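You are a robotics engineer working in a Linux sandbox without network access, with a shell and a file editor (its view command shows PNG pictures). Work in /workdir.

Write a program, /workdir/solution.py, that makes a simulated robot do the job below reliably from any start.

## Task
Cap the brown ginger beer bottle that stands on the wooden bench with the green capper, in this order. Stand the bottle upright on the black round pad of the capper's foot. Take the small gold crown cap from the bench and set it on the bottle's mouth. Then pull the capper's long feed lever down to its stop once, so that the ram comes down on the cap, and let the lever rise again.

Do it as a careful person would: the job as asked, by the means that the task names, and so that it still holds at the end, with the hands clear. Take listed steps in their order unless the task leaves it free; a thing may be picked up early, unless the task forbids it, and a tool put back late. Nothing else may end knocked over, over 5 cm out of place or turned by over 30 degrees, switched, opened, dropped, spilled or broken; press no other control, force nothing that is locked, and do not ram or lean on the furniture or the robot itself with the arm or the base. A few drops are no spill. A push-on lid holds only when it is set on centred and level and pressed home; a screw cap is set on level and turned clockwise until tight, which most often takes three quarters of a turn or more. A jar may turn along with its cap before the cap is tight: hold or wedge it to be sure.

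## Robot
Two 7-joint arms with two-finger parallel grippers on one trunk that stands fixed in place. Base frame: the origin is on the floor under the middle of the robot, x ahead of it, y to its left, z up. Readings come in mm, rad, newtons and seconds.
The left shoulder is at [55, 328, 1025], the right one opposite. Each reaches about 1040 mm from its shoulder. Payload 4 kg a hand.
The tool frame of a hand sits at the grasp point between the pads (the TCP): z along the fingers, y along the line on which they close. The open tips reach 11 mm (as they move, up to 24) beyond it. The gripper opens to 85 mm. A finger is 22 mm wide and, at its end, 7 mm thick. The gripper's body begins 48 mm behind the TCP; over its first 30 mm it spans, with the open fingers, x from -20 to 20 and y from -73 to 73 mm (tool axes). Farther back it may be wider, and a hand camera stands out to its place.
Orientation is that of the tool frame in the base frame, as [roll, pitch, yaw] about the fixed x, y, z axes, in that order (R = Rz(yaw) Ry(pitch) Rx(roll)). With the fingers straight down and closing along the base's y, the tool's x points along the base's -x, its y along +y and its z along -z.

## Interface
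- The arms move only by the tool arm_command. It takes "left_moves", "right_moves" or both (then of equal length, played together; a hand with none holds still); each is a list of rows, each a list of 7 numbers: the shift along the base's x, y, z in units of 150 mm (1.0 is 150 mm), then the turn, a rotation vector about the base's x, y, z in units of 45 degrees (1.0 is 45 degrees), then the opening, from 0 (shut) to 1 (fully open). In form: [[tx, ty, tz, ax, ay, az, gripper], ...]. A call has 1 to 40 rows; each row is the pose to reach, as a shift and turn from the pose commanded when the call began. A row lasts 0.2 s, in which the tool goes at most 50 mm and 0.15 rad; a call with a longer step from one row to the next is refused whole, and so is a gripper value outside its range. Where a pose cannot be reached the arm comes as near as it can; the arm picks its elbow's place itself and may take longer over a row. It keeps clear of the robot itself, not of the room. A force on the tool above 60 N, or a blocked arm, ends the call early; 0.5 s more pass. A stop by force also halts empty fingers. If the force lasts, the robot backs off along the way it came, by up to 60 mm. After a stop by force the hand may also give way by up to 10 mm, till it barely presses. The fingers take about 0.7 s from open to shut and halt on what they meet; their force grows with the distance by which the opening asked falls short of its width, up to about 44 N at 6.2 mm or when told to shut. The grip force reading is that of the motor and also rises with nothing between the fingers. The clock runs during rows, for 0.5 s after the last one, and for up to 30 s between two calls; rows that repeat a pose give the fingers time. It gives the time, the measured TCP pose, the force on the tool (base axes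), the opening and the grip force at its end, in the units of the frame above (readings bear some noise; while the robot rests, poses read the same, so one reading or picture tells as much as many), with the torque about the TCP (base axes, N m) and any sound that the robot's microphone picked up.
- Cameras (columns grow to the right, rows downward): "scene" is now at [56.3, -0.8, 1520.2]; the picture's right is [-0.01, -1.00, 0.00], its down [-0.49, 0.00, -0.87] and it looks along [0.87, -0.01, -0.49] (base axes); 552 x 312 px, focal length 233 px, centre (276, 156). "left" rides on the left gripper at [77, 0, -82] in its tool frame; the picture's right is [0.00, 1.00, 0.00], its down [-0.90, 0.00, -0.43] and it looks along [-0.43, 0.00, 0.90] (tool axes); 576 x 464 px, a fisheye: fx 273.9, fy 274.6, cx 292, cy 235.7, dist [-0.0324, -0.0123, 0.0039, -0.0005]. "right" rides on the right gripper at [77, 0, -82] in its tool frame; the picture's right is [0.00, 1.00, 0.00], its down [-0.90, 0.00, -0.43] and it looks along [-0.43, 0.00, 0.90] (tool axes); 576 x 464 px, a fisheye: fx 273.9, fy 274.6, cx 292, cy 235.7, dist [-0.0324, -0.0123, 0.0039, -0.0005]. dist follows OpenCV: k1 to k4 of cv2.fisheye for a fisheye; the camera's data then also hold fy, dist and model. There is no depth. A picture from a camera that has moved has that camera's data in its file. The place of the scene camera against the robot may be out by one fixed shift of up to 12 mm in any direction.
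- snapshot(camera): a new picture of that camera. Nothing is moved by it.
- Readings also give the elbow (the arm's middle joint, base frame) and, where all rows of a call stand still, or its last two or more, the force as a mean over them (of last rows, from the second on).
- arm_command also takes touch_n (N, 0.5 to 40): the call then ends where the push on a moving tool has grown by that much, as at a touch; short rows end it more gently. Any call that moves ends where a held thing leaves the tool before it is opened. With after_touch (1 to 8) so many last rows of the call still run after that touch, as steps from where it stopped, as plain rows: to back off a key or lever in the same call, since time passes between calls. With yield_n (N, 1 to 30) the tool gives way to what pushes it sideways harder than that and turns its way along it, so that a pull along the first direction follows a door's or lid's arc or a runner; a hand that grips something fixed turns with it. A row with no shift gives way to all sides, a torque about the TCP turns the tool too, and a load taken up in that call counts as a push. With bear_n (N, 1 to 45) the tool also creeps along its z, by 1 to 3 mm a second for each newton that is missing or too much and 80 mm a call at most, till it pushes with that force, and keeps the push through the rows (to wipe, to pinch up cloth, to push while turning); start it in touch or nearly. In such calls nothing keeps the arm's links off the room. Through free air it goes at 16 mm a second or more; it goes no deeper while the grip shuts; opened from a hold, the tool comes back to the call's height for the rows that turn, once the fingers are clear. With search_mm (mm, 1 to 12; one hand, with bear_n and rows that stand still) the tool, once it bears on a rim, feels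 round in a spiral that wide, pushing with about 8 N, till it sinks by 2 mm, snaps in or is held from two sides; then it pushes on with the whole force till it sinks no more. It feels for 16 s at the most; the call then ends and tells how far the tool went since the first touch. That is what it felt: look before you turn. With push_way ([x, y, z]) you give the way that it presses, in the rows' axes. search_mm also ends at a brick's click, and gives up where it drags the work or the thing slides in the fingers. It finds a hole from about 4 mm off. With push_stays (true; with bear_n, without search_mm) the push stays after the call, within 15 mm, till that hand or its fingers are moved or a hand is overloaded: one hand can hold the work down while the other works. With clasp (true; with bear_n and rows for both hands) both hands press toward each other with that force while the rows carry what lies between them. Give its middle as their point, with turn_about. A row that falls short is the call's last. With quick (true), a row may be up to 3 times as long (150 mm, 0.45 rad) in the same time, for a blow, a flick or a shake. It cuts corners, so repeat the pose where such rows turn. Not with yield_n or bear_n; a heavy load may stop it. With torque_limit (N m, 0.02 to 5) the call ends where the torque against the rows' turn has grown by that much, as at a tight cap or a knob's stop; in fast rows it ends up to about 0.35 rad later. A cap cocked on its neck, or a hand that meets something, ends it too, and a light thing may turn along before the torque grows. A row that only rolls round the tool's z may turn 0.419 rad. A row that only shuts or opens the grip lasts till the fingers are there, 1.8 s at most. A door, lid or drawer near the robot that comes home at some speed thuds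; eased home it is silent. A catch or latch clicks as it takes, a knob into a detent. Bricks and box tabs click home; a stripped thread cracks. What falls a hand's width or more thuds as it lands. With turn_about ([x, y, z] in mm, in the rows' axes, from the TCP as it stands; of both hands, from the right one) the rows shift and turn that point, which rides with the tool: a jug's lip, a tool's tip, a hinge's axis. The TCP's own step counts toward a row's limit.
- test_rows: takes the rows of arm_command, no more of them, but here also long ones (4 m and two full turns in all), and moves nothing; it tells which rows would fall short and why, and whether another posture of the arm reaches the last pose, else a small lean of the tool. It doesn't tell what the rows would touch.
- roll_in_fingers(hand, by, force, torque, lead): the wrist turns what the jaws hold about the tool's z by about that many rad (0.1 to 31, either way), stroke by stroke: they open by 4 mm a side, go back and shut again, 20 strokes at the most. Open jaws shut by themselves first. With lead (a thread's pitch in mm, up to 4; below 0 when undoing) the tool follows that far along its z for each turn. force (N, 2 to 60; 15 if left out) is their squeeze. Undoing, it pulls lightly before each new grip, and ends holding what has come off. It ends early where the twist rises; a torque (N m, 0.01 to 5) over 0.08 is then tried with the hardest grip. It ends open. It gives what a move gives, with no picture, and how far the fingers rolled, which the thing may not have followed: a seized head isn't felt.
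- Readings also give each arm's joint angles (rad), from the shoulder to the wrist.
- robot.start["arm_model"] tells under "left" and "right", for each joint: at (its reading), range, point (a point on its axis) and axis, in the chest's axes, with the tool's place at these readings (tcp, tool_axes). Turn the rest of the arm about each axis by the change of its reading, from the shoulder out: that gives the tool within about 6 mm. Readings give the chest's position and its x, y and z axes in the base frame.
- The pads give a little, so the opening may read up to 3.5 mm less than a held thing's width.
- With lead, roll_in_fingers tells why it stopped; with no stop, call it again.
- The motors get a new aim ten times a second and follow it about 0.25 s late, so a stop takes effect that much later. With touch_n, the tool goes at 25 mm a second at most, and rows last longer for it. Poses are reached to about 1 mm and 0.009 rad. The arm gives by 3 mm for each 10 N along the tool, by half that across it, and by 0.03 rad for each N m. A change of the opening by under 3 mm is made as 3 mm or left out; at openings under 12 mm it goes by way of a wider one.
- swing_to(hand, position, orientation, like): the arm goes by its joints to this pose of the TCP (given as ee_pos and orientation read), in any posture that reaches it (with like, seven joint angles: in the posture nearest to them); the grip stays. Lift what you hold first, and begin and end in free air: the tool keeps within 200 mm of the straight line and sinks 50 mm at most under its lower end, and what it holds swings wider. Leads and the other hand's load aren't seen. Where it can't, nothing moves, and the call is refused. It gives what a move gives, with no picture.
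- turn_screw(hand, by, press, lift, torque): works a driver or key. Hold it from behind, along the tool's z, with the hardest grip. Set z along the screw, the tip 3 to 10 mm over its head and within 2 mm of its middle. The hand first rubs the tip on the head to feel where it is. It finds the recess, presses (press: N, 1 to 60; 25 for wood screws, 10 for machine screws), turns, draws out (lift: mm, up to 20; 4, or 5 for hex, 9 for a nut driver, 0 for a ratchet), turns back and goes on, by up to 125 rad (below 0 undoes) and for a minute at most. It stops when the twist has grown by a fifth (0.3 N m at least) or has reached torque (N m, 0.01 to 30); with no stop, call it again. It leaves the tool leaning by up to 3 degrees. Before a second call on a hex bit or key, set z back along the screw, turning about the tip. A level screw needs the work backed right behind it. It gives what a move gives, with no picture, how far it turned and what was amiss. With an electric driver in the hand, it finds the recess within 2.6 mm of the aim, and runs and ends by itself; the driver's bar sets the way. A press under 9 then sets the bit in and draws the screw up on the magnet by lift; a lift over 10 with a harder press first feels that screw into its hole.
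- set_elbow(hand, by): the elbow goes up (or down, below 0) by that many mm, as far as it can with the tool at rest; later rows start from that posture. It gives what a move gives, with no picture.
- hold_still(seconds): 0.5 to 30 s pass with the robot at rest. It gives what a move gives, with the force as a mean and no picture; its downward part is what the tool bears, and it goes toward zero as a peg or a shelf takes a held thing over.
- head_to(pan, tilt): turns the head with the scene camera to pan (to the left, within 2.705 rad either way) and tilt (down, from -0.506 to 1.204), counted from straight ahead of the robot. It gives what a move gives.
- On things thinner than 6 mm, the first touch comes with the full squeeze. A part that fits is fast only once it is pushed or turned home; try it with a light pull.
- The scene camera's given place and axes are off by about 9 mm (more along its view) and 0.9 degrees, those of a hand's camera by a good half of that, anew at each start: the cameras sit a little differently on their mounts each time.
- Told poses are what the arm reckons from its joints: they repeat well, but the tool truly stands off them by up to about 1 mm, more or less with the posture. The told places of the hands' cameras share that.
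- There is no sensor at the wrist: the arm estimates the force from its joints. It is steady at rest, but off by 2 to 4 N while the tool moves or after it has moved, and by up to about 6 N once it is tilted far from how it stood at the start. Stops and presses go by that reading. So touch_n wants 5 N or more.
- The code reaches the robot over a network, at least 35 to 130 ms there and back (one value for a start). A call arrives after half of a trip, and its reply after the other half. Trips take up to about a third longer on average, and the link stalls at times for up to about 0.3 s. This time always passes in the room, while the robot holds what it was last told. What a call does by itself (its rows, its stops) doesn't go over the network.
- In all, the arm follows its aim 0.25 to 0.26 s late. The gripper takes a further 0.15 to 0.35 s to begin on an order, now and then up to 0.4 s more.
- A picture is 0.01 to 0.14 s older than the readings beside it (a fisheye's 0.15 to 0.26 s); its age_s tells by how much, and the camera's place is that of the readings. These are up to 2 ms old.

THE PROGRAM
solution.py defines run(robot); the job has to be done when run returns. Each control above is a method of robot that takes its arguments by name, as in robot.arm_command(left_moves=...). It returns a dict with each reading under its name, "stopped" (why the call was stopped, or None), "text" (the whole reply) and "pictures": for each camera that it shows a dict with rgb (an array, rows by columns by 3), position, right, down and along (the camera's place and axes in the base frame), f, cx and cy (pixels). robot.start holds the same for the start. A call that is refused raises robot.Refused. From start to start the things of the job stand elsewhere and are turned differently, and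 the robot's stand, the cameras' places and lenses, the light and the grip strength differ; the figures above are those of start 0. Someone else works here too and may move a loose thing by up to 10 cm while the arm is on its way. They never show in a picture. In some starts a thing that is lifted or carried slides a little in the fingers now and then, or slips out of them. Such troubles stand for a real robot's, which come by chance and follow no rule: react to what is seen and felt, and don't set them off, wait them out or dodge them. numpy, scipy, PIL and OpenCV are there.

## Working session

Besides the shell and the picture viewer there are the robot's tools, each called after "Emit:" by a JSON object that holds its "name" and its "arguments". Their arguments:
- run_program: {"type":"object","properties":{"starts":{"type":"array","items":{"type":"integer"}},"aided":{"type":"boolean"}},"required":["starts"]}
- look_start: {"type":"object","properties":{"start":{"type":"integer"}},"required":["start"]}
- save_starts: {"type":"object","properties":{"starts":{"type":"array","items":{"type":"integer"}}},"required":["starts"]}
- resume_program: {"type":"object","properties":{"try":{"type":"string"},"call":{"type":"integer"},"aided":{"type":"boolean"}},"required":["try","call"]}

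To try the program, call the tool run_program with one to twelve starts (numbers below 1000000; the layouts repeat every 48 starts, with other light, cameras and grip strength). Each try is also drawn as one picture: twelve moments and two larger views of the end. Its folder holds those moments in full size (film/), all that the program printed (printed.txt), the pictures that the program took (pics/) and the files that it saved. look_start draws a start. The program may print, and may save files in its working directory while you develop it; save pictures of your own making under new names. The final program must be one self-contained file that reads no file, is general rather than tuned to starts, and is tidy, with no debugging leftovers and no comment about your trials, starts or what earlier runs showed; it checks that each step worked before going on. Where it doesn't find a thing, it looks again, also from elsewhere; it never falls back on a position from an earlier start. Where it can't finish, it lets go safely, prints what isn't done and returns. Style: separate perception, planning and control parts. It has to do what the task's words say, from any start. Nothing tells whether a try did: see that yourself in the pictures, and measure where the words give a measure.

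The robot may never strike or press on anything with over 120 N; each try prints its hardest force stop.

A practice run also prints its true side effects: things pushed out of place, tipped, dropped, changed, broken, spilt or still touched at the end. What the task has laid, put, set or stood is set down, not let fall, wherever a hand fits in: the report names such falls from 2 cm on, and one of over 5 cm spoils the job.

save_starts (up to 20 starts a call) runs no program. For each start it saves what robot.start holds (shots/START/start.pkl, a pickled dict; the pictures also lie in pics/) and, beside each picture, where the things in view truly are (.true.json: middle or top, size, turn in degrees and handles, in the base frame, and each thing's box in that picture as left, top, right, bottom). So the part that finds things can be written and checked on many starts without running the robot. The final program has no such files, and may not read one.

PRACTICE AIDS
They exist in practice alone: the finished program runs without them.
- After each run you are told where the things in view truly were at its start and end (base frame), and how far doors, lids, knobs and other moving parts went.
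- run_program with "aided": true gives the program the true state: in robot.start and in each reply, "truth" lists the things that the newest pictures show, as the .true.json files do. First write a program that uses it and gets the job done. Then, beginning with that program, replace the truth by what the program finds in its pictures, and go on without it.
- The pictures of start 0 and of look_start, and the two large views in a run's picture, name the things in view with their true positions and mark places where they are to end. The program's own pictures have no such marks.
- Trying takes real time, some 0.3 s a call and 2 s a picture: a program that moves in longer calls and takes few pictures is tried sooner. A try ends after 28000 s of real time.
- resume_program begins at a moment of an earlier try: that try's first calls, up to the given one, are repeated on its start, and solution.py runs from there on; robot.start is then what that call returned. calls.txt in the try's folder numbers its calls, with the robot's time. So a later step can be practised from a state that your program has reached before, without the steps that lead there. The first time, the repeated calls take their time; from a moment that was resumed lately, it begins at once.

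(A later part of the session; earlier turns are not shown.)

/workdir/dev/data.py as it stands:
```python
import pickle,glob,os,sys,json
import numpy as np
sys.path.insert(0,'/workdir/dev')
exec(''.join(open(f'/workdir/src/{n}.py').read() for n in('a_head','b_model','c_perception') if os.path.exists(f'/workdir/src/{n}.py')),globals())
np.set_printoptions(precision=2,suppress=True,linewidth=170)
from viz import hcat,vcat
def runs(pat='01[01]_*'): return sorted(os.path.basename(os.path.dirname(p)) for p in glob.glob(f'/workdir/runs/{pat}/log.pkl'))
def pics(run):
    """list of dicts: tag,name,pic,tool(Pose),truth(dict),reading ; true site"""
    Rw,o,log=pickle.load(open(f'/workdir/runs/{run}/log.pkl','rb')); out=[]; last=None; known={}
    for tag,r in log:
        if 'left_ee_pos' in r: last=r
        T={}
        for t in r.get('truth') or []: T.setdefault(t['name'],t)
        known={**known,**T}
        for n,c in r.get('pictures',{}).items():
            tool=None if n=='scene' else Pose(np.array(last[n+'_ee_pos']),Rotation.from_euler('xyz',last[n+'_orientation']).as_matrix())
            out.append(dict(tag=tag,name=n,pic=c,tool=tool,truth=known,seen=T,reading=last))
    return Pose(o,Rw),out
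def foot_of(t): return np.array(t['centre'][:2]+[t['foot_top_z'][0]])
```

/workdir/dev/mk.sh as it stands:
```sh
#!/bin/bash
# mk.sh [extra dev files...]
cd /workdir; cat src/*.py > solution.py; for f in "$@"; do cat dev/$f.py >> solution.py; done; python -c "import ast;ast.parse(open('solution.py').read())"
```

```bash
cd /workdir/dev; python -W ignore lg.py 026_start204 21 62 | cut -c1-170
```

```text
21 arm_command:come_to<fetch         r t62.6 p[-220.1  237.2  999.3] F[ 0. -2. -3.] w85.2 n15
22 snapshot:come_to<fetch             tle[-202.  304. 1011.]t0
23 arm_command:take<take             r t66.3 p[-203.1  302.1  990.8] F[ 1. -1. -4.] w85.2 n15
24 arm_command:take<take             r t68.2 p[-203.1  301.8  990.9] F[ 1. -2. -3.] w59.6 n1
25 snapshot:watch<stand_bottle        tle[-202.  304. 1011.]t0 in[19.  0. -7.]
26 arm_command:stand_bottle<stand_botr t70.4 p[-203.9  300.9 1021.3] F[ 1. -0. -9.] w58.8 n5
27 snapshot:watch<stand_bottle        tle[-203.  302. 1014.]t0 in[-6.  1.  4.]
28 arm_command:put_back<let_go       r t71.6 p[-203.9  300.4 1026.5] F[  1.  -1. -10.] w58.8 n3
29 arm_command:put_back<let_go       r t73.6 p[-203.7  300.1 1018.3] F[ 0. -2. -6.] w58.8 n23 STOP  the force on the tool changed b
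30 arm_command:put_back<let_go       r t74.8 p[-203.5  300.  1018.2] F[ 0. -1. -7.] w58.8 n19 STOP  the force on the tool changed b
31 arm_command:open_hand<let_go      r t76.2 p[-203.5  300.  1018.4] F[ 0. -1. -3.] w85.2 n1
32 arm_command:let_go                r t80.0 p[-206.6  290.7 1168.2] F[ 2. -1. -4.] w85.2 n16
33 arm_command:follow<arrive         r t91.1 p[-203.5  192.2 1191.4] F[ 1.  0. -3.] w85.2 n12
34 snapshot:come_to<fetch             tle[-203.  302. 1011.]t0
35 arm_command:come_to<fetch         r t94.9 p[-203.5  233.1  999.2] F[ 0. -1. -1.] w85.2 n15
36 snapshot:come_to<fetch             tle[-203.  302. 1011.]t0
37 arm_command:take<take             r t98.6 p[-202.8  298.8  991.7] F[ 1. -1. -3.] w85.2 n15
38 arm_command:take<take             r t100.5 p[-203.   298.6  991.6] F[ 1. -1. -3.] w59.2 n1
39 snapshot:watch<stand_bottle        tle[-203.  302. 1011.]t0 in[19. -0. -6.]
40 arm_command:stand_bottle<stand_botr t103.4 p[-202.2  298.4 1022.2] F[-0. -2. -4.] w59.2 n5
41 snapshot:watch<stand_bottle        tle[-202.  301. 1012.]t0 in[-8.  0.  7.]
42 arm_command:put_back<let_go       r t105.4 p[-202.7  298.4 1026.5] F[ 1.  0. -8.] w59.2 n3
43 arm_command:put_back<let_go       r t107.1 p[-202.8  298.7 1021. ] F[ 1. -1. -6.] w59.2 n23 STOP  the force on the tool changed b
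44 arm_command:put_back<let_go       r t108.3 p[-202.6  298.8 1021. ] F[ 1. -1. -5.] w59.2 n20 STOP  the force on the tool changed b
45 arm_command:open_hand<let_go      r t109.5 p[-202.6  298.8 1021.1] F[ 1. -1. -2.] w85.2 n1
46 arm_command:let_go                r t113.3 p[-202.4  238.2 1151.2] F[ 1. -0. -4.] w85.2 n16
47 arm_command:follow<arrive         r t122.3 p[-202.3  189.  1191. ] F[ 1.  0. -4.] w85.2 n7
48 snapshot:come_to<fetch             tle[-202.  302. 1011.]t0
49 arm_command:come_to<fetch         r t126.1 p[-202.1  232.9  999.6] F[ 0. -1. -3.] w85.2 n15
50 snapshot:come_to<fetch             tle[-202.  302. 1011.]t0
51 arm_command:take<take             r t129.8 p[-202.3  298.9  991.3] F[ 1. -2. -4.] w85.2 n15
52 arm_command:take<take             r t131.7 p[-202.2  298.7  991.4] F[ 1. -2. -4.] w59.2 n1
53 snapshot:watch<stand_bottle        tle[-202.  301. 1011.]t0 in[18.  0. -7.]
54 arm_command:stand_bottle<stand_botr t133.5 p[-202.1  297.5 1022. ] F[  0.  -1. -10.] w59.2 n5
55 snapshot:watch<stand_bottle        tle[-202.  301. 1042.]t0 in[19.  0. -6.]
56 arm_command:carry_bottle<stand_botr t134.6 p[-202.7  297.8 1023.6] F[  0.  -1. -10.] w59.2 n2
57 snapshot:watch<carry_bottle        tle[-203.  301. 1043.]t0 in[19. -0. -6.]
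58 arm_command:carry_bottle<stand_botr t143.3 p[-128.4  112.1 1022.7] F[ -1.  -1. -10.] w58.8 n40
59 arm_command:carry_bottle<stand_botr t150.1 p[ -73.3  -26.3 1021.9] F[-3. -3. -9.] w58.8 n31
60 snapshot:watch<carry_bottle        tle[ -71.  -26. 1030.]t1 in[ 8.  0. -2.] cap[-160. -268.  908.]t0
61 arm_command:carry_bottle<stand_botr t154.1 p[  -2.9    0.4 1026.4] F[-3. -3. -9.] w58.8 n17
62 snapshot:watch<carry_bottle        tle[  -1.    1. 1035.]t1 in[ 9.  0. -2.]
```

```bash
cd /workdir; dev/mk.sh spy; ls runs | python -c "
import sys,collections
c=collections.defaultdict(list)
for l in sys.stdin:
    r,s=l.strip().split('_start'); s=int(s.split('_')[0])
    if int(r)>=20: c[s%48].append(int(r))
print({k:c[k] for k in range(36)})"
```

```text
{0: [24], 1: [21, 22, 23, 26], 2: [20], 3: [], 4: [23], 5: [], 6: [24], 7: [], 8: [24, 26], 9: [], 10: [], 11: [20, 23, 26, 32, 32], 12: [24, 26], 13: [], 14: [21], 15: [24], 16: [24, 25], 17: [24], 18: [], 19: [24], 20: [24], 21: [20, 23, 26], 22: [24], 23: [25, 26], 24: [23, 26], 25: [25], 26: [25], 27: [], 28: [25, 26], 29: [23, 26], 30: [25], 31: [25], 32: [21], 33: [25, 26], 34: [25], 35: [25]}
```

Emit:
{"name": "run_program", "arguments": {"starts": [1011,1013,1015,1017,1018,1021,1026,1035,1010,1022], "aided": true}}

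```text
start 1011: the program ran to its end; ended at 196 s after 94 calls; force stops 0; side effects: none; picture: runs/033_start1011/film.png
truly, at the start (base frame, mm): ginger beer bottle middle [476.0, 251.0, 1011.0], turned -95.0 degrees; bottle capper foot top [686.0, 290.0, 923.0], turned -45.0 degrees; crown cap middle [707.0, 21.0, 908.0], turned -24.0 degrees; left ginger beer bottle's neck top [476.0, 251.0, 1111.0], turned -95.0 degrees; bottle capper lever middle [712.0, 270.0, 1378.0], turned to -0.0 degrees (shut 0.0, open 85.0); jam jar middle [434.0, -309.0, 1209.0], turned -159.0 degrees; jam jar middle [362.0, -385.0, 1209.0], turned -143.0 degrees; jam jar middle [505.0, -239.0, 1209.0], turned -179.0 degrees; jam jar middle [504.0, -389.0, 1209.0], turned -118.0 degrees; jam jar middle [431.0, -458.0, 1209.0], turned -113.0 degrees; jam jar middle [286.0, -457.0, 1209.0], turned -179.0 degrees; jam jar middle [574.0, -316.0, 1209.0], turned -85.0 degrees; fruit press plate middle [368.0, 552.0, 1250.0], slid to 0.0 (shut 0.0, open 172.0); fruit press crank middle [334.0, 517.0, 1312.0], turned to 0.0 degrees (shut 0.0, open 360.0); jam jar middle [359.0, -531.0, 1209.0], turned -131.0 degrees; capper ram middle [686.0, 290.0, 1232.0], slid to -0.0 (shut 0.0, open 50.0)
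truly, at the end (base frame, mm): ginger beer bottle middle [686.0, 288.0, 1029.0], turned -106.0 degrees; bottle capper foot top [686.0, 290.0, 923.0], turned -45.0 degrees; crown cap middle [-49462.0, -76615.0, -99997.0], turned 13.0 degrees; left ginger beer bottle's neck top [686.0, 288.0, 1129.0], turned -106.0 degrees; bottle capper lever middle [712.0, 270.0, 1378.0], turned to -0.0 degrees (shut 0.0, open 85.0); food tin middle [504.0, -240.0, 895.0], turned -142.0 degrees; capper ram middle [686.0, 290.0, 1232.0], slid to 0.0 (shut 0.0, open 50.0); food tin middle [431.0, -312.0, 895.0], turned -180.0 degrees; food tin middle [364.0, -383.0, 895.0], turned 180.0 degrees; food tin middle [578.0, -315.0, 895.0], turned -168.0 degrees; jam jar middle [505.0, -239.0, 1209.0], turned -179.0 degrees; food tin middle [503.0, -385.0, 895.0], turned -108.0 degrees; jam jar middle [434.0, -309.0, 1209.0], turned -159.0 degrees; food tin middle [430.0, -456.0, 895.0], turned 178.0 degrees; food tin middle [287.0, -456.0, 895.0], turned -89.0 degrees; jam jar middle [574.0, -316.0, 1209.0], turned -85.0 degrees
truly, parts that move: bottle capper lever turns from 0 (shut) to 85 (open) degrees: -0 at the start, -0 to 54.8 on the way, -0 at the end; fruit press plate slides from 0 (shut) to 172 (open) mm: 0 at the start, 0 to 0 on the way, 0 at the end; fruit press crank turns from 0 (shut) to 360 (open) degrees: 0 at the start, 0 to 0 on the way, 0 at the end; capper ram slides from 0 (shut) to 50 (open) mm: -0 at the start, -0 to 32.2 on the way, 0 at the end; can crusher ram slides from 0 (shut) to 115 (open) mm: -0 at the start, -0 to -0 on the way, -0 at the end; can crusher lever turns from 0 (shut) to 85 (open) degrees: -0 at the start, -0 to -0 on the way, -0 at the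 end
Sr45 Br33 [15]w58.8 [33]stood [-0.4 -0.4] [-1.4 -1.4] Cr27 Cr27 [46]w31.9 [68]capped (array([  1.,   1., 104.]), 0) Ll50a [90]pulled [-90. -20. 180.] a54.8 7@50.6 7@52.0 11@52.7 10@54.5 19@54.6 25@54.7 31@54.8 
[94] Done: the bottle stands capped on the pad. 
 t=195.6

start 1013: the program ran to its end; ended at 162 s after 86 calls; force stops 0; side effects: none; picture: runs/033_start1013/film.png
truly, at the start (base frame, mm): ginger beer bottle middle [454.0, 206.0, 1011.0], turned -129.0 degrees; bottle capper foot top [651.0, 255.0, 923.0], turned -45.0 degrees; crown cap middle [485.0, 85.0, 908.0], turned 48.0 degrees; left ginger beer bottle's neck top [454.0, 206.0, 1111.0], turned -129.0 degrees; bottle capper lever middle [676.0, 234.0, 1378.0], turned to -0.0 degrees (shut 0.0, open 85.0); jam jar middle [399.0, -344.0, 1209.0], turned -159.0 degrees; jam jar middle [470.0, -274.0, 1209.0], turned -179.0 degrees; jam jar middle [327.0, -421.0, 1209.0], turned -143.0 degrees; jam jar middle [469.0, -424.0, 1209.0], turned -118.0 degrees; jam jar middle [538.0, -351.0, 1209.0], turned -85.0 degrees; fruit press plate middle [332.0, 516.0, 1250.0], slid to 0.0 (shut 0.0, open 172.0); fruit press crank middle [298.0, 482.0, 1312.0], turned to 0.0 degrees (shut 0.0, open 360.0); jam jar middle [396.0, -494.0, 1209.0], turned -113.0 degrees; capper ram middle [651.0, 255.0, 1232.0], slid to -0.0 (shut 0.0, open 50.0); strawberry middle [619.0, 506.0, 925.0], turned -133.0 degrees; berry bowl middle [636.0, 523.0, 926.0], turned -135.0 degrees
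truly, at the end (base frame, mm): ginger beer bottle middle [650.0, 254.0, 1029.0], turned -144.0 degrees; bottle capper foot top [651.0, 255.0, 923.0], turned -45.0 degrees; crown cap middle [-49497.0, -76650.0, -99997.0], turned 75.0 degrees; left ginger beer bottle's neck top [650.0, 254.0, 1129.0], turned -144.0 degrees; bottle capper lever middle [676.0, 234.0, 1378.0], turned to -0.0 degrees (shut 0.0, open 85.0); capper ram middle [651.0, 255.0, 1232.0], slid to 0.0 (shut 0.0, open 50.0); fruit press crank middle [298.0, 482.0, 1312.0], turned to 0.0 degrees (shut 0.0, open 360.0); fruit press plate middle [332.0, 516.0, 1250.0], slid to 0.0 (shut 0.0, open 172.0); food tin middle [468.0, -276.0, 895.0], turned -142.0 degrees; can crusher lever middle [888.0, -34.0, 1346.0], turned to -0.0 degrees (shut 0.0, open 85.0); food tin middle [396.0, -347.0, 895.0], turned -180.0 degrees
truly, parts that move: bottle capper lever turns from 0 (shut) to 85 (open) degrees: -0 at the start, -0 to 54.8 on the way, -0 at the end; fruit press plate slides from 0 (shut) to 172 (open) mm: 0 at the start, 0 to 0 on the way, 0 at the end; fruit press crank turns from 0 (shut) to 360 (open) degrees: 0 at the start, 0 to 0 on the way, 0 at the end; capper ram slides from 0 (shut) to 50 (open) mm: -0 at the start, -0 to 32.3 on the way, 0 at the end; can crusher lever turns from 0 (shut) to 85 (open) degrees: -0 at the start, -0 to -0 on the way, -0 at the end; can crusher ram slides from 0 (shut) to 115 (open) mm: -0 at the start, -0 to -0 on the way, -0 at the end
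Sr41 Br46 [15]w58.8 [33]stood [ 0.3 -0.2] [-1.4  0. ] Cr27 Cr27 [42]w32.0 [64]capped (array([  1.,   0., 104.]), 0) Ll39a [82]pulled [-90. -20. 180.] a54.9 6@50.1 5@51.7 7@52.7 6@54.4 12@54.6 19@54.8 25@54.8 
[86] Done: the bottle stands capped on the pad. 
 t=162.2

start 1015: the program ran to its end; ended at 201 s after 99 calls; force stops 0; side effects: none; picture: runs/033_start1015/film.png
truly, at the start (base frame, mm): ginger beer bottle middle [489.0, 211.0, 1011.0], turned -146.0 degrees; bottle capper foot top [686.0, 290.0, 923.0], turned -45.0 degrees; crown cap middle [767.0, 74.0, 908.0], turned -102.0 degrees; left ginger beer bottle's neck top [489.0, 211.0, 1111.0], turned -146.0 degrees; bottle capper lever middle [712.0, 270.0, 1378.0], turned to -0.0 degrees (shut 0.0, open 85.0); jam jar middle [434.0, -309.0, 1209.0], turned -159.0 degrees; jam jar middle [362.0, -385.0, 1209.0], turned -143.0 degrees; jam jar middle [505.0, -239.0, 1209.0], turned -179.0 degrees; jam jar middle [504.0, -389.0, 1209.0], turned -118.0 degrees; jam jar middle [431.0, -458.0, 1209.0], turned -113.0 degrees; jam jar middle [286.0, -457.0, 1209.0], turned -179.0 degrees; jam jar middle [574.0, -316.0, 1209.0], turned -85.0 degrees; fruit press plate middle [368.0, 552.0, 1250.0], slid to 0.0 (shut 0.0, open 172.0); fruit press crank middle [334.0, 517.0, 1312.0], turned to 0.0 degrees (shut 0.0, open 360.0); jam jar middle [359.0, -531.0, 1209.0], turned -131.0 degrees; capper ram middle [686.0, 290.0, 1232.0], slid to -0.0 (shut 0.0, open 50.0)
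truly, at the end (base frame, mm): ginger beer bottle middle [687.0, 288.0, 1029.0], turned -156.0 degrees; bottle capper foot top [686.0, 290.0, 923.0], turned -45.0 degrees; left ginger beer bottle's neck top [687.0, 288.0, 1129.0], turned -156.0 degrees; bottle capper lever middle [712.0, 270.0, 1378.0], turned to -0.0 degrees (shut 0.0, open 85.0); capper ram middle [686.0, 290.0, 1232.0], slid to 0.0 (shut 0.0, open 50.0); pickle jar middle [788.0, 460.0, 1549.0], turned -84.0 degrees; pickle jar middle [859.0, 388.0, 1549.0], turned -5.0 degrees; pickle jar middle [929.0, 313.0, 1549.0], turned -21.0 degrees; can crusher ram middle [898.0, 21.0, 1166.0], slid to -0.0 (shut 0.0, open 115.0); fruit press crank middle [334.0, 517.0, 1312.0], turned to 0.0 degrees (shut 0.0, open 360.0); jam jar middle [505.0, -239.0, 1209.0], turned -179.0 degrees; fruit press plate middle [368.0, 552.0, 1250.0], slid to 0.0 (shut 0.0, open 172.0); can crusher lever middle [924.0, 1.0, 1346.0], turned to -0.0 degrees (shut 0.0, open 85.0)
truly, parts that move: bottle capper lever turns from 0 (shut) to 85 (open) degrees: -0 at the start, -0 to 54.8 on the way, -0 at the end; fruit press plate slides from 0 (shut) to 172 (open) mm: 0 at the start, 0 to 0 on the way, 0 at the end; fruit press crank turns from 0 (shut) to 360 (open) degrees: 0 at the start, 0 to 0 on the way, 0 at the end; capper ram slides from 0 (shut) to 50 (open) mm: -0 at the start, -0 to 32.2 on the way, 0 at the end; can crusher ram slides from 0 (shut) to 115 (open) mm: -0 at the start, -0 to -0 on the way, -0 at the end; can crusher lever turns from 0 (shut) to 85 (open) degrees: -0 at the start, -0 to -0 on the way, -0 at the end
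Sr33 Br31 [17]w59.1 [35]stood [-0.5 -1. ] [-1.4 -1.4] Cr27 Cr27 [47]w33.7 [69]capped (array([  0.,   1., 104.]), 0) Ll50a [89]pulled [-90. -20. 180.] a54.8 5@50.3 5@51.8 9@52.7 9@54.5 16@54.6 21@54.7 28@54.8 Vr62 
[99] Done: the bottle stands capped on the pad. 
 t=200.4

start 1017: the program ran to its end; ended at 172 s after 89 calls; force stops 0; side effects: none; picture: runs/033_start1017/film.png
truly, at the start (base frame, mm): ginger beer bottle middle [443.0, 289.0, 1011.0], turned 130.0 degrees; bottle capper foot top [651.0, 255.0, 923.0], turned -45.0 degrees; crown cap middle [793.0, 127.0, 908.0], turned -26.0 degrees; left ginger beer bottle's neck top [443.0, 289.0, 1111.0], turned 130.0 degrees; bottle capper lever middle [676.0, 234.0, 1378.0], turned to -0.0 degrees (shut 0.0, open 85.0); jam jar middle [399.0, -344.0, 1209.0], turned -159.0 degrees; jam jar middle [470.0, -274.0, 1209.0], turned -179.0 degrees; jam jar middle [327.0, -421.0, 1209.0], turned -143.0 degrees; jam jar middle [469.0, -424.0, 1209.0], turned -118.0 degrees; jam jar middle [538.0, -351.0, 1209.0], turned -85.0 degrees; fruit press plate middle [332.0, 516.0, 1250.0], slid to 0.0 (shut 0.0, open 172.0); jam jar middle [396.0, -494.0, 1209.0], turned -113.0 degrees; storage jar middle [471.0, -297.0, 1550.0], turned -139.0 degrees; capper ram middle [651.0, 255.0, 1232.0], slid to -0.0 (shut 0.0, open 50.0); strawberry middle [619.0, 506.0, 925.0], turned -133.0 degrees; strawberry middle [616.0, 537.0, 923.0], turned 137.0 degrees
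truly, at the end (base frame, mm): ginger beer bottle middle [652.0, 258.0, 1029.0], turned 100.0 degrees; bottle capper foot top [651.0, 255.0, 923.0], turned -45.0 degrees; crown cap middle [-49497.0, -76650.0, -99997.0], turned 11.0 degrees; left ginger beer bottle's neck top [652.0, 258.0, 1129.0], turned 100.0 degrees; bottle capper lever middle [676.0, 234.0, 1378.0], turned to -0.0 degrees (shut 0.0, open 85.0); capper ram middle [651.0, 255.0, 1232.0], slid to 0.0 (shut 0.0, open 50.0); fruit press crank middle [298.0, 482.0, 1312.0], turned to 0.0 degrees (shut 0.0, open 360.0); fruit press plate middle [332.0, 516.0, 1250.0], slid to 0.0 (shut 0.0, open 172.0); food tin middle [468.0, -276.0, 895.0], turned -142.0 degrees; can crusher lever middle [888.0, -34.0, 1346.0], turned to -0.0 degrees (shut 0.0, open 85.0)
truly, parts that move: bottle capper lever turns from 0 (shut) to 85 (open) degrees: -0 at the start, -0 to 54.9 on the way, -0 at the end; fruit press plate slides from 0 (shut) to 172 (open) mm: 0 at the start, 0 to 0 on the way, 0 at the end; capper ram slides from 0 (shut) to 50 (open) mm: -0 at the start, -0 to 32.3 on the way, 0 at the end; can crusher ram slides from 0 (shut) to 115 (open) mm: -0 at the start, -0 to -0 on the way, -0 at the end; fruit press crank turns from 0 (shut) to 360 (open) degrees: 0 at the start, 0 to 0 on the way, 0 at the end; can crusher lever turns from 0 (shut) to 85 (open) degrees: -0 at the start, -0 to -0 on the way, -0 at the end
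Sr61 Br25 [15]w59.6 [33]stood [ 0.5 -0.1] [2.1 0.7] Cr27 [45]w33.6 [68]capped (array([  2.,   1., 104.]), 0) Ll34a [85]pulled [-90. -20. 180.] a54.6 8@51.6 11@52.6 9@54.4 16@54.6 23@54.7 31@54.8 38@54.9 
[89] Done: the bottle stands capped on the pad. 
 t=172.3

start 1018: the program ran to its end; ended at 171 s after 87 calls; force stops 0; side effects: none; picture: runs/033_start1018/film.png
truly, at the start (base frame, mm): ginger beer bottle middle [460.0, -44.0, 1011.0], turned 54.0 degrees; bottle capper foot top [690.0, -330.0, 923.0], turned -90.0 degrees; crown cap middle [461.0, -243.0, 908.0], turned 0.0 degrees; left ginger beer bottle's neck top [460.0, -44.0, 1111.0], turned 54.0 degrees; bottle capper lever middle [694.0, -363.0, 1378.0], turned to -0.0 degrees (shut 0.0, open 85.0); gingham jar cover middle [548.0, 367.0, 906.0], its own corners [[631.0, 445.0, 906.0], [474.0, 450.0, 906.0], [466.0, 293.0, 906.0], [624.0, 288.0, 906.0]], 100% lying open; capper ram middle [690.0, -330.0, 1232.0], slid to -0.0 (shut 0.0, open 50.0); food tin middle [186.0, -576.0, 895.0], turned 173.0 degrees; fruit press crank middle [602.0, 80.0, 1312.0], turned to 0.0 degrees (shut 0.0, open 360.0); gingham jar cover middle [548.0, 607.0, 905.0], its own corners [[624.0, 692.0, 906.0], [467.0, 683.0, 906.0], [473.0, 526.0, 906.0], [631.0, 535.0, 906.0]], 100% lying open; fruit press plate middle [650.0, 80.0, 1250.0], slid to 0.0 (shut 0.0, open 172.0); ice cream maker switch middle [687.0, 502.0, 940.0], turned to -9.0 degrees (shut -9.0, open 9.0); can crusher ram middle [650.0, -670.0, 1166.0], slid to -0.0 (shut 0.0, open 115.0); food tin middle [84.0, -575.0, 895.0], turned 135.0 degrees; ice cream maker lid middle [797.0, 470.0, 1073.0], turned to -0.0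 degrees (shut 0.0, open 100.0)
truly, at the end (base frame, mm): ginger beer bottle middle [689.0, -330.0, 1029.0], turned 95.0 degrees; bottle capper foot top [690.0, -330.0, 923.0], turned -90.0 degrees; crown cap middle [-89150.0, -19250.0, -99996.0], turned 8.0 degrees; left ginger beer bottle's neck top [689.0, -330.0, 1129.0], turned 95.0 degrees; bottle capper lever middle [694.0, -363.0, 1378.0], turned to -0.0 degrees (shut 0.0, open 85.0); capper ram middle [690.0, -330.0, 1232.0], slid to 0.0 (shut 0.0, open 50.0); pickle jar middle [883.0, -282.0, 1549.0], turned -129.0 degrees; pickle jar middle [882.0, -383.0, 1549.0], turned -50.0 degrees; storage jar middle [895.0, -166.0, 1562.0], turned -92.0 degrees; pickle jar middle [879.0, -486.0, 1549.0], turned -66.0 degrees; fruit press crank middle [602.0, 80.0, 1312.0], turned to 0.0 degrees (shut 0.0, open 360.0); fruit press plate middle [650.0, 80.0, 1250.0], slid to 0.0 (shut 0.0, open 172.0); can crusher lever middle [654.0, -703.0, 1346.0], turned to -0.0 degrees (shut 0.0, open 85.0)
truly, parts that move: bottle capper lever turns from 0 (shut) to 85 (open) degrees: -0 at the start, -0 to 54.9 on the way, -0 at the end; capper ram slides from 0 (shut) to 50 (open) mm: -0 at the start, -0 to 32.3 on the way, 0 at the end; fruit press crank turns from 0 (shut) to 360 (open) degrees: 0 at the start, 0 to 0 on the way, 0 at the end; fruit press plate slides from 0 (shut) to 172 (open) mm: 0 at the start, 0 to 0 on the way, 0 at the end; ice cream maker switch turns from -9 (shut) to 9 (open) degrees: -9 at the start, -9 to -9 on the way, -9 at the end; can crusher ram slides from 0 (shut) to 115 (open) mm: -0 at the start, -0 to -0 on the way, -0 at the end; ice cream maker lid turns from 0 (shut) to 100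 (open) degrees: -0 at the start, -0 to -0 on the way, -0 at the end; ice cream paddle turns from 0 (shut) to 360 (open) degrees: -0 at the start, -0 to -0 on the way, -0 at the end
Sl29 Bl27 [18]w59.3 [37]stood [-0.2 -0.5] [-2.  0.] Cl23 Cl23 [45]w33.5 [67]capped (array([  0.,  -2., 104.]), 0) Lr45a [83]pulled [-60.   0.   0.] a54.9 9@50.6 11@52.0 13@52.7 12@54.5 19@54.7 27@54.8 36@54.9 
[87] Done: the bottle stands capped on the pad. 
 t=171.1

start 1021: the program ran to its end; ended at 198 s after 100 calls; force stops 0; side effects: none; picture: runs/033_start1021/film.png
truly, at the start (base frame, mm): ginger beer bottle middle [378.0, 277.0, 1011.0], turned 112.0 degrees; bottle capper foot top [651.0, 255.0, 923.0], turned -45.0 degrees; crown cap middle [681.0, -37.0, 908.0], turned 107.0 degrees; left ginger beer bottle's neck top [378.0, 277.0, 1111.0], turned 112.0 degrees; bottle capper lever middle [676.0, 234.0, 1378.0], turned to -0.0 degrees (shut 0.0, open 85.0); jam jar middle [399.0, -344.0, 1209.0], turned -159.0 degrees; jam jar middle [470.0, -274.0, 1209.0], turned -179.0 degrees; jam jar middle [327.0, -421.0, 1209.0], turned -143.0 degrees; capper ram middle [651.0, 255.0, 1232.0], slid to -0.0 (shut 0.0, open 50.0); jam jar middle [469.0, -424.0, 1209.0], turned -118.0 degrees; jam jar middle [538.0, -351.0, 1209.0], turned -85.0 degrees; jam jar middle [396.0, -494.0, 1209.0], turned -113.0 degrees; fruit press plate middle [332.0, 516.0, 1250.0], slid to 0.0 (shut 0.0, open 172.0); storage jar middle [471.0, -297.0, 1550.0], turned -139.0 degrees; strawberry middle [619.0, 506.0, 925.0], turned -133.0 degrees; strawberry middle [655.0, 502.0, 924.0], turned -45.0 degrees
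truly, at the end (base frame, mm): ginger beer bottle middle [651.0, 255.0, 1029.0], turned 89.0 degrees; bottle capper foot top [651.0, 255.0, 923.0], turned -45.0 degrees; crown cap middle [-49497.0, -76650.0, -99997.0], turned -166.0 degrees; left ginger beer bottle's neck top [651.0, 255.0, 1129.0], turned 89.0 degrees; bottle capper lever middle [676.0, 234.0, 1378.0], turned to -0.0 degrees (shut 0.0, open 85.0); capper ram middle [651.0, 255.0, 1232.0], slid to 0.0 (shut 0.0, open 50.0); fruit press crank middle [298.0, 482.0, 1312.0], turned to 0.0 degrees (shut 0.0, open 360.0); fruit press plate middle [332.0, 516.0, 1250.0], slid to 0.0 (shut 0.0, open 172.0); can crusher lever middle [888.0, -34.0, 1346.0], turned to -0.0 degrees (shut 0.0, open 85.0); food tin middle [468.0, -276.0, 895.0], turned -142.0 degrees
truly, parts that move: bottle capper lever turns from 0 (shut) to 85 (open) degrees: -0 at the start, -0 to 54.8 on the way, -0 at the end; capper ram slides from 0 (shut) to 50 (open) mm: -0 at the start, -0 to 32.2 on the way, 0 at the end; fruit press plate slides from 0 (shut) to 172 (open) mm: 0 at the start, 0 to 0 on the way, 0 at the end; fruit press crank turns from 0 (shut) to 360 (open) degrees: 0 at the start, 0 to 0 on the way, 0 at the end; can crusher ram slides from 0 (shut) to 115 (open) mm: -0 at the start, -0 to -0 on the way, -0 at the end; can crusher lever turns from 0 (shut) to 85 (open) degrees: -0 at the start, -0 to -0 on the way, -0 at the end
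Sr68 Br36 [15]w59.6 SLID bottle [-28.7  -0.7  16.2] tilt 0 
[20] Could not stand the bottle on the pad yet: the bottle has slipped in the fingers 
 Br35 [29]w59.6 SLID bottle [-5.8  0.5  2.4] tilt 0 [48]stood [0.5 0. ] [0. 0.] Cr20 [56]w33.6 [78]capped (array([  1.,   1., 104.]), 0) Ll52a [96]pulled [-75. -20.   0.] a54.7 10@51.9 11@52.6 9@54.4 16@54.6 18@54.6 25@54.7 31@54.8 
[100] Done: the bottle stands capped on the pad. 
 t=198.1

start 1026: the program ran to its end; ended at 194 s after 99 calls; force stops 0; side effects: none; picture: runs/033_start1026/film.png
truly, at the start (base frame, mm): ginger beer bottle middle [542.0, 110.0, 1011.0], turned -166.0 degrees; bottle capper foot top [721.0, 255.0, 923.0], turned -45.0 degrees; crown cap middle [665.0, 106.0, 908.0], turned 102.0 degrees; left ginger beer bottle's neck top [542.0, 110.0, 1111.0], turned -166.0 degrees; bottle capper lever middle [747.0, 234.0, 1378.0], turned to -0.0 degrees (shut 0.0, open 85.0); jam jar middle [469.0, -344.0, 1209.0], turned -159.0 degrees; jam jar middle [398.0, -421.0, 1209.0], turned -143.0 degrees; fruit press plate middle [403.0, 516.0, 1250.0], slid to 0.0 (shut 0.0, open 172.0); fruit press crank middle [369.0, 482.0, 1312.0], turned to 0.0 degrees (shut 0.0, open 360.0); food tin middle [466.0, -347.0, 895.0], turned -180.0 degrees; food tin middle [399.0, -419.0, 895.0], turned 180.0 degrees; food tin middle [539.0, -276.0, 895.0], turned -142.0 degrees; food tin middle [322.0, -491.0, 895.0], turned -89.0 degrees; food tin middle [539.0, -421.0, 895.0], turned -108.0 degrees; food tin middle [465.0, -491.0, 895.0], turned 178.0 degrees; food tin middle [613.0, -350.0, 895.0], turned -168.0 degrees
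truly, at the end (base frame, mm): ginger beer bottle middle [721.0, 255.0, 1029.0], turned 180.0 degrees; bottle capper foot top [721.0, 255.0, 923.0], turned -45.0 degrees; left ginger beer bottle's neck top [721.0, 255.0, 1129.0], turned 180.0 degrees; bottle capper lever middle [747.0, 234.0, 1378.0], turned to -0.0 degrees (shut 0.0, open 85.0); pickle jar middle [823.0, 425.0, 1549.0], turned -84.0 degrees; capper ram middle [721.0, 255.0, 1232.0], slid to 0.0 (shut 0.0, open 50.0); hops jar clip middle [712.0, 480.0, 1591.0], turned to -0.0 degrees (shut 0.0, open 80.0); pickle jar middle [894.0, 353.0, 1549.0], turned -5.0 degrees; storage jar middle [750.0, 515.0, 1562.0], turned -47.0 degrees; hops jar lid middle [750.0, 515.0, 1634.0], turned to -0.0 degrees (shut 0.0, open 125.0); pickle jar middle [965.0, 278.0, 1549.0], turned -21.0 degrees; yeast jar clip middle [620.0, 575.0, 1591.0], turned to -0.0 degrees (shut 0.0, open 80.0); storage jar middle [660.0, 608.0, 1562.0], turned -50.0 degrees; yeast jar lid middle [660.0, 608.0, 1634.0], turned to -0.0 degrees (shut 0.0, open 125.0); fruit press crank middle [369.0, 482.0, 1312.0], turned to 0.0 degrees (shut 0.0, open 360.0); fruit press plate middle [403.0, 516.0, 1250.0], slid to 0.0 (shut 0.0, open 172.0)
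truly, parts that move: bottle capper lever turns from 0 (shut) to 85 (open) degrees: -0 at the start, -0 to 54.7 on the way, -0 at the end; fruit press plate slides from 0 (shut) to 172 (open) mm: 0 at the start, 0 to 0 on the way, 0 at the end; fruit press crank turns from 0 (shut) to 360 (open) degrees: 0 at the start, 0 to 0 on the way, 0 at the end; capper ram slides from 0 (shut) to 50 (open) mm: -0 at the start, -0 to 32.2 on the way, 0 at the end; can crusher ram slides from 0 (shut) to 115 (open) mm: -0 at the start, -0 to -0 on the way, -0 at the end; can crusher lever turns from 0 (shut) to 85 (open) degrees: -0 at the start, -0 to -0 on the way, -0 at the end; hops jar clip turns from 0 (shut) to 80 (open) degrees: -0 at the start, -0 to -0 on the way, -0 at the end; hops jar lid turns from 0 (shut) to 125 (open) degrees: -0 at the start, -0 to -0 on the way, -0 at the end
Sr41 Br46 [18]w59.2 SLID bottle [-3.7  0.3  1.7] tilt 1 [36]stood [0.4 0.5] [-0.7 -0.7] Cr27 Dslider34 Cr27 MOVED[55] cap [-145.  -66.  908.] -> [-112. -132.  908.] tilt 0 hand 96 [57]w33.6 [79]capped (array([  1.,   2., 104.]), 0) Ll52a [95]pulled [-75. -20.   0.] a55.1 7@50.4 10@51.9 8@52.6 7@54.4 12@54.6 18@54.7 22@54.7 
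[99] Done: the bottle stands capped on the pad. 
 t=194.1

start 1035: the program ran to its end; ended at 188 s after 92 calls; force stops 0; side effects: none; picture: runs/033_start1035/film.png
truly, at the start (base frame, mm): ginger beer bottle middle [474.0, 315.0, 1011.0], turned 37.0 degrees; bottle capper foot top [792.0, 255.0, 923.0], turned -45.0 degrees; crown cap middle [808.0, -96.0, 908.0], turned 111.0 degrees; left ginger beer bottle's neck top [474.0, 315.0, 1111.0], turned 37.0 degrees; bottle capper lever middle [818.0, 234.0, 1378.0], turned to -0.0 degrees (shut 0.0, open 85.0); jam jar middle [468.0, -421.0, 1209.0], turned -143.0 degrees; jam jar middle [392.0, -492.0, 1209.0], turned -179.0 degrees; jam jar middle [540.0, -344.0, 1209.0], turned -159.0 degrees; fruit press plate middle [474.0, 516.0, 1250.0], slid to 0.0 (shut 0.0, open 172.0); fruit press crank middle [440.0, 482.0, 1312.0], turned to 0.0 degrees (shut 0.0, open 360.0); jam jar middle [611.0, -274.0, 1209.0], turned -179.0 degrees; jam jar middle [466.0, -566.0, 1209.0], turned -131.0 degrees; jam jar middle [610.0, -424.0, 1209.0], turned -118.0 degrees; food tin middle [470.0, -419.0, 895.0], turned 180.0 degrees; food tin middle [393.0, -491.0, 895.0], turned -89.0 degrees; food tin middle [537.0, -347.0, 895.0], turned -180.0 degrees
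truly, at the end (base frame, mm): ginger beer bottle middle [791.0, 255.0, 1029.0], turned -8.0 degrees; bottle capper foot top [792.0, 255.0, 923.0], turned -45.0 degrees; left ginger beer bottle's neck top [791.0, 255.0, 1129.0], turned -8.0 degrees; bottle capper lever middle [818.0, 234.0, 1378.0], turned to -0.0 degrees (shut 0.0, open 85.0); capper ram middle [792.0, 255.0, 1232.0], slid to 0.0 (shut 0.0, open 50.0); pickle jar middle [965.0, 353.0, 1549.0], turned -5.0 degrees; storage jar middle [821.0, 515.0, 1562.0], turned -47.0 degrees; pickle jar middle [1036.0, 278.0, 1549.0], turned -21.0 degrees; hops jar lid middle [821.0, 515.0, 1634.0], turned to -0.0 degrees (shut 0.0, open 125.0); yeast jar clip middle [691.0, 575.0, 1591.0], turned to -0.0 degrees (shut 0.0, open 80.0); storage jar middle [730.0, 608.0, 1562.0], turned -50.0 degrees; yeast jar lid middle [730.0, 608.0, 1634.0], turned to -0.0 degrees (shut 0.0, open 125.0); fruit press crank middle [440.0, 482.0, 1312.0], turned to 0.0 degrees (shut 0.0, open 360.0); fruit press plate middle [474.0, 516.0, 1250.0], slid to 0.0 (shut 0.0, open 172.0); malt jar clip middle [604.0, 664.0, 1591.0], turned to -0.0 degrees (shut 0.0, open 80.0); can crusher lever middle [1030.0, -34.0, 1346.0], turned to -0.0 degrees (shut 0.0, open 85.0)
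truly, parts that move: bottle capper lever turns from 0 (shut) to 85 (open) degrees: -0 at the start, -0 to 54.8 on the way, -0 at the end; fruit press plate slides from 0 (shut) to 172 (open) mm: 0 at the start, 0 to 0 on the way, 0 at the end; fruit press crank turns from 0 (shut) to 360 (open) degrees: 0 at the start, 0 to 0 on the way, 0 at the end; capper ram slides from 0 (shut) to 50 (open) mm: -0 at the start, -0 to 32.2 on the way, 0 at the end; can crusher ram slides from 0 (shut) to 115 (open) mm: -0 at the start, -0 to -0 on the way, -0 at the end; can crusher lever turns from 0 (shut) to 85 (open) degrees: -0 at the start, -0 to -0 on the way, -0 at the end; hops jar lid turns from 0 (shut) to 125 (open) degrees: -0 at the start, -0 to -0 on the way, -0 at the end; yeast jar clip turns from 0 (shut) to 80 (open) degrees: -0 at the start, -0 to -0 on the way, -0 at the end
Sr34 Br46 [18]w59.6 [37]stood [-0.7  0.3] [-0.7  0.7] Cr27 Cr27 [47]w34.0 [69]capped (array([  1.,   2., 104.]), 0) Ll51a [88]pulled [-75. -20. 180.] a55.0 7@51.3 8@52.6 6@54.3 11@54.5 15@54.6 22@54.7 28@54.8 
[92] Done: the bottle stands capped on the pad. 
 t=188.4

start 1010: the program ran to its end; ended at 163 s after 87 calls; force stops 0; side effects: none; picture: runs/033_start1010/film.png
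truly, at the start (base frame, mm): ginger beer bottle middle [499.0, 272.0, 1011.0], turned -165.0 degrees; bottle capper foot top [651.0, 255.0, 923.0], turned -45.0 degrees; crown cap middle [589.0, 71.0, 908.0], turned -85.0 degrees; left ginger beer bottle's neck top [499.0, 272.0, 1111.0], turned -165.0 degrees; bottle capper lever middle [676.0, 234.0, 1378.0], turned to -0.0 degrees (shut 0.0, open 85.0); jam jar middle [399.0, -344.0, 1209.0], turned -159.0 degrees; jam jar middle [470.0, -274.0, 1209.0], turned -179.0 degrees; jam jar middle [327.0, -421.0, 1209.0], turned -143.0 degrees; jam jar middle [469.0, -424.0, 1209.0], turned -118.0 degrees; jam jar middle [538.0, -351.0, 1209.0], turned -85.0 degrees; fruit press plate middle [332.0, 516.0, 1250.0], slid to 0.0 (shut 0.0, open 172.0); fruit press crank middle [298.0, 482.0, 1312.0], turned to 0.0 degrees (shut 0.0, open 360.0); jam jar middle [396.0, -494.0, 1209.0], turned -113.0 degrees; capper ram middle [651.0, 255.0, 1232.0], slid to -0.0 (shut 0.0, open 50.0); berry bowl middle [636.0, 523.0, 926.0], turned -135.0 degrees; strawberry middle [655.0, 502.0, 924.0], turned -45.0 degrees
truly, at the end (base frame, mm): ginger beer bottle middle [649.0, 256.0, 1029.0], turned 165.0 degrees; bottle capper foot top [651.0, 255.0, 923.0], turned -45.0 degrees; crown cap middle [-49497.0, -76650.0, -99997.0], turned -71.0 degrees; left ginger beer bottle's neck top [649.0, 256.0, 1129.0], turned 165.0 degrees; bottle capper lever middle [676.0, 234.0, 1378.0], turned to -0.0 degrees (shut 0.0, open 85.0); capper ram middle [651.0, 255.0, 1232.0], slid to 0.0 (shut 0.0, open 50.0); storage jar middle [680.0, 515.0, 1562.0], turned -47.0 degrees; storage jar middle [589.0, 608.0, 1562.0], turned -50.0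 degrees; jam jar middle [470.0, -274.0, 1209.0], turned -179.0 degrees; jam jar middle [399.0, -344.0, 1209.0], turned -159.0 degrees; fruit press crank middle [298.0, 482.0, 1312.0], turned to 0.0 degrees (shut 0.0, open 360.0); fruit press plate middle [332.0, 516.0, 1250.0], slid to 0.0 (shut 0.0, open 172.0); malt jar clip middle [462.0, 664.0, 1591.0], turned to -0.0 degrees (shut 0.0, open 80.0); storage jar middle [498.0, 702.0, 1562.0], turned -43.0 degrees; food tin middle [468.0, -276.0, 895.0], turned -142.0 degrees; can crusher lever middle [888.0, -34.0, 1346.0], turned to -0.0 degrees (shut 0.0, open 85.0)
truly, parts that move: bottle capper lever turns from 0 (shut) to 85 (open) degrees: -0 at the start, -0 to 54.8 on the way, -0 at the end; fruit press plate slides from 0 (shut) to 172 (open) mm: 0 at the start, 0 to 0 on the way, 0 at the end; fruit press crank turns from 0 (shut) to 360 (open) degrees: 0 at the start, 0 to 0 on the way, 0 at the end; capper ram slides from 0 (shut) to 50 (open) mm: -0 at the start, -0 to 32.2 on the way, 0 at the end; can crusher ram slides from 0 (shut) to 115 (open) mm: -0 at the start, -0 to -0 on the way, -0 at the end; can crusher lever turns from 0 (shut) to 85 (open) degrees: -0 at the start, -0 to -0 on the way, -0 at the end; malt jar clip turns from 0 (shut) to 80 (open) degrees: -0 at the start, -0 to -0 on the way, -0 at the end
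Sr57 Br44 [16]w59.3 [34]stood [0.1 1.1] [-1.4  2.8] Cr27 Cr27 [45]w33.8 [67]capped (array([  1.,   1., 104.]), 0) Ll38a [83]pulled [-90. -20. 180.] a54.9 6@50.3 6@51.9 10@52.7 9@54.5 15@54.6 22@54.7 28@54.8 
[87] Done: the bottle stands capped on the pad. 
 t=162.9

start 1022: the program ran to its end; ended at 232 s after 107 calls; force stops 0; side effects: none; picture: runs/033_start1022/film.png
truly, at the start (base frame, mm): ginger beer bottle middle [544.0, 305.0, 1011.0], turned 2.0 degrees; bottle capper foot top [686.0, 290.0, 923.0], turned -45.0 degrees; crown cap middle [651.0, -4.0, 908.0], turned -25.0 degrees; left ginger beer bottle's neck top [544.0, 305.0, 1111.0], turned 2.0 degrees; bottle capper lever middle [712.0, 270.0, 1378.0], turned to -0.0 degrees (shut 0.0, open 85.0); jam jar middle [434.0, -309.0, 1209.0], turned -159.0 degrees; jam jar middle [362.0, -385.0, 1209.0], turned -143.0 degrees; jam jar middle [505.0, -239.0, 1209.0], turned -179.0 degrees; jam jar middle [504.0, -389.0, 1209.0], turned -118.0 degrees; jam jar middle [431.0, -458.0, 1209.0], turned -113.0 degrees; jam jar middle [286.0, -457.0, 1209.0], turned -179.0 degrees; jam jar middle [574.0, -316.0, 1209.0], turned -85.0 degrees; fruit press plate middle [368.0, 552.0, 1250.0], slid to 0.0 (shut 0.0, open 172.0); fruit press crank middle [334.0, 517.0, 1312.0], turned to 0.0 degrees (shut 0.0, open 360.0); jam jar middle [359.0, -531.0, 1209.0], turned -131.0 degrees; storage jar middle [506.0, -261.0, 1550.0], turned -139.0 degrees
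truly, at the end (base frame, mm): ginger beer bottle middle [686.0, 288.0, 1029.0], turned -9.0 degrees; bottle capper foot top [686.0, 290.0, 923.0], turned -45.0 degrees; crown cap middle [-49462.0, -76615.0, -99996.0], turned 11.0 degrees; left ginger beer bottle's neck top [686.0, 288.0, 1129.0], turned -9.0 degrees; bottle capper lever middle [712.0, 270.0, 1378.0], turned to -0.0 degrees (shut 0.0, open 85.0); capper ram middle [686.0, 290.0, 1232.0], slid to 0.0 (shut 0.0, open 50.0); food tin middle [504.0, -240.0, 895.0], turned -142.0 degrees; fruit press crank middle [334.0, 517.0, 1312.0], turned to 0.0 degrees (shut 0.0, open 360.0); jam jar middle [505.0, -239.0, 1209.0], turned -179.0 degrees; food tin middle [431.0, -312.0, 895.0], turned -180.0 degrees; fruit press plate middle [368.0, 552.0, 1250.0], slid to 0.0 (shut 0.0, open 172.0); jam jar middle [434.0, -309.0, 1209.0], turned -159.0 degrees; can crusher lever middle [924.0, 1.0, 1346.0], turned to -0.0 degrees (shut 0.0, open 85.0)
truly, parts that move: bottle capper lever turns from 0 (shut) to 85 (open) degrees: -0 at the start, -0 to 54.8 on the way, -0 at the end; fruit press plate slides from 0 (shut) to 172 (open) mm: 0 at the start, 0 to 0 on the way, 0 at the end; fruit press crank turns from 0 (shut) to 360 (open) degrees: 0 at the start, 0 to 0 on the way, 0 at the end; capper ram slides from 0 (shut) to 50 (open) mm: -0 at the start, -0 to 32.2 on the way, 0 at the end; can crusher lever turns from 0 (shut) to 85 (open) degrees: -0 at the start, -0 to -0 on the way, -0 at the end; hops jar clip turns from 0 (shut) to 80 (open) degrees: -0 at the start, -0 to -0 on the way, -0 at the end; can crusher ram slides from 0 (shut) to 115 (open) mm: -0 at the start, -0 to -0 on the way, -0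 at the end; ice cream maker lid turns from 0 (shut) to 100 (open) degrees: -0 at the start, -0 to -0 on the way, -0 at the end
Sl38 Bl33 [19]w59.5 [37]stood [-0.3 -0.7] [-1.4 -1.4] Vl24! Vl24 Sr51 Cr27 [63]w32.3 [85]capped (array([  0.,   1., 104.]), 0) Ll52a [103]pulled [-75. -20. 180.] a54.7 6@51.4 6@52.6 10@54.3 12@54.6 17@54.6 23@54.7 28@54.8 
[107] Done: the bottle stands capped on the pad. 
 t=232.2
```

```bash
cd /workdir; dev/mk.sh; awk 'length>120' solution.py | wc -l; wc -l solution.py; python -m pyflakes solution.py 2>&1 | head; grep -n "open(\|pickle\|truth\|/workdir" solution.py; cp solution.py dev/cand_034.py
```

```text
0
2002 solution.py
python3.13: No module named pyflakes
```

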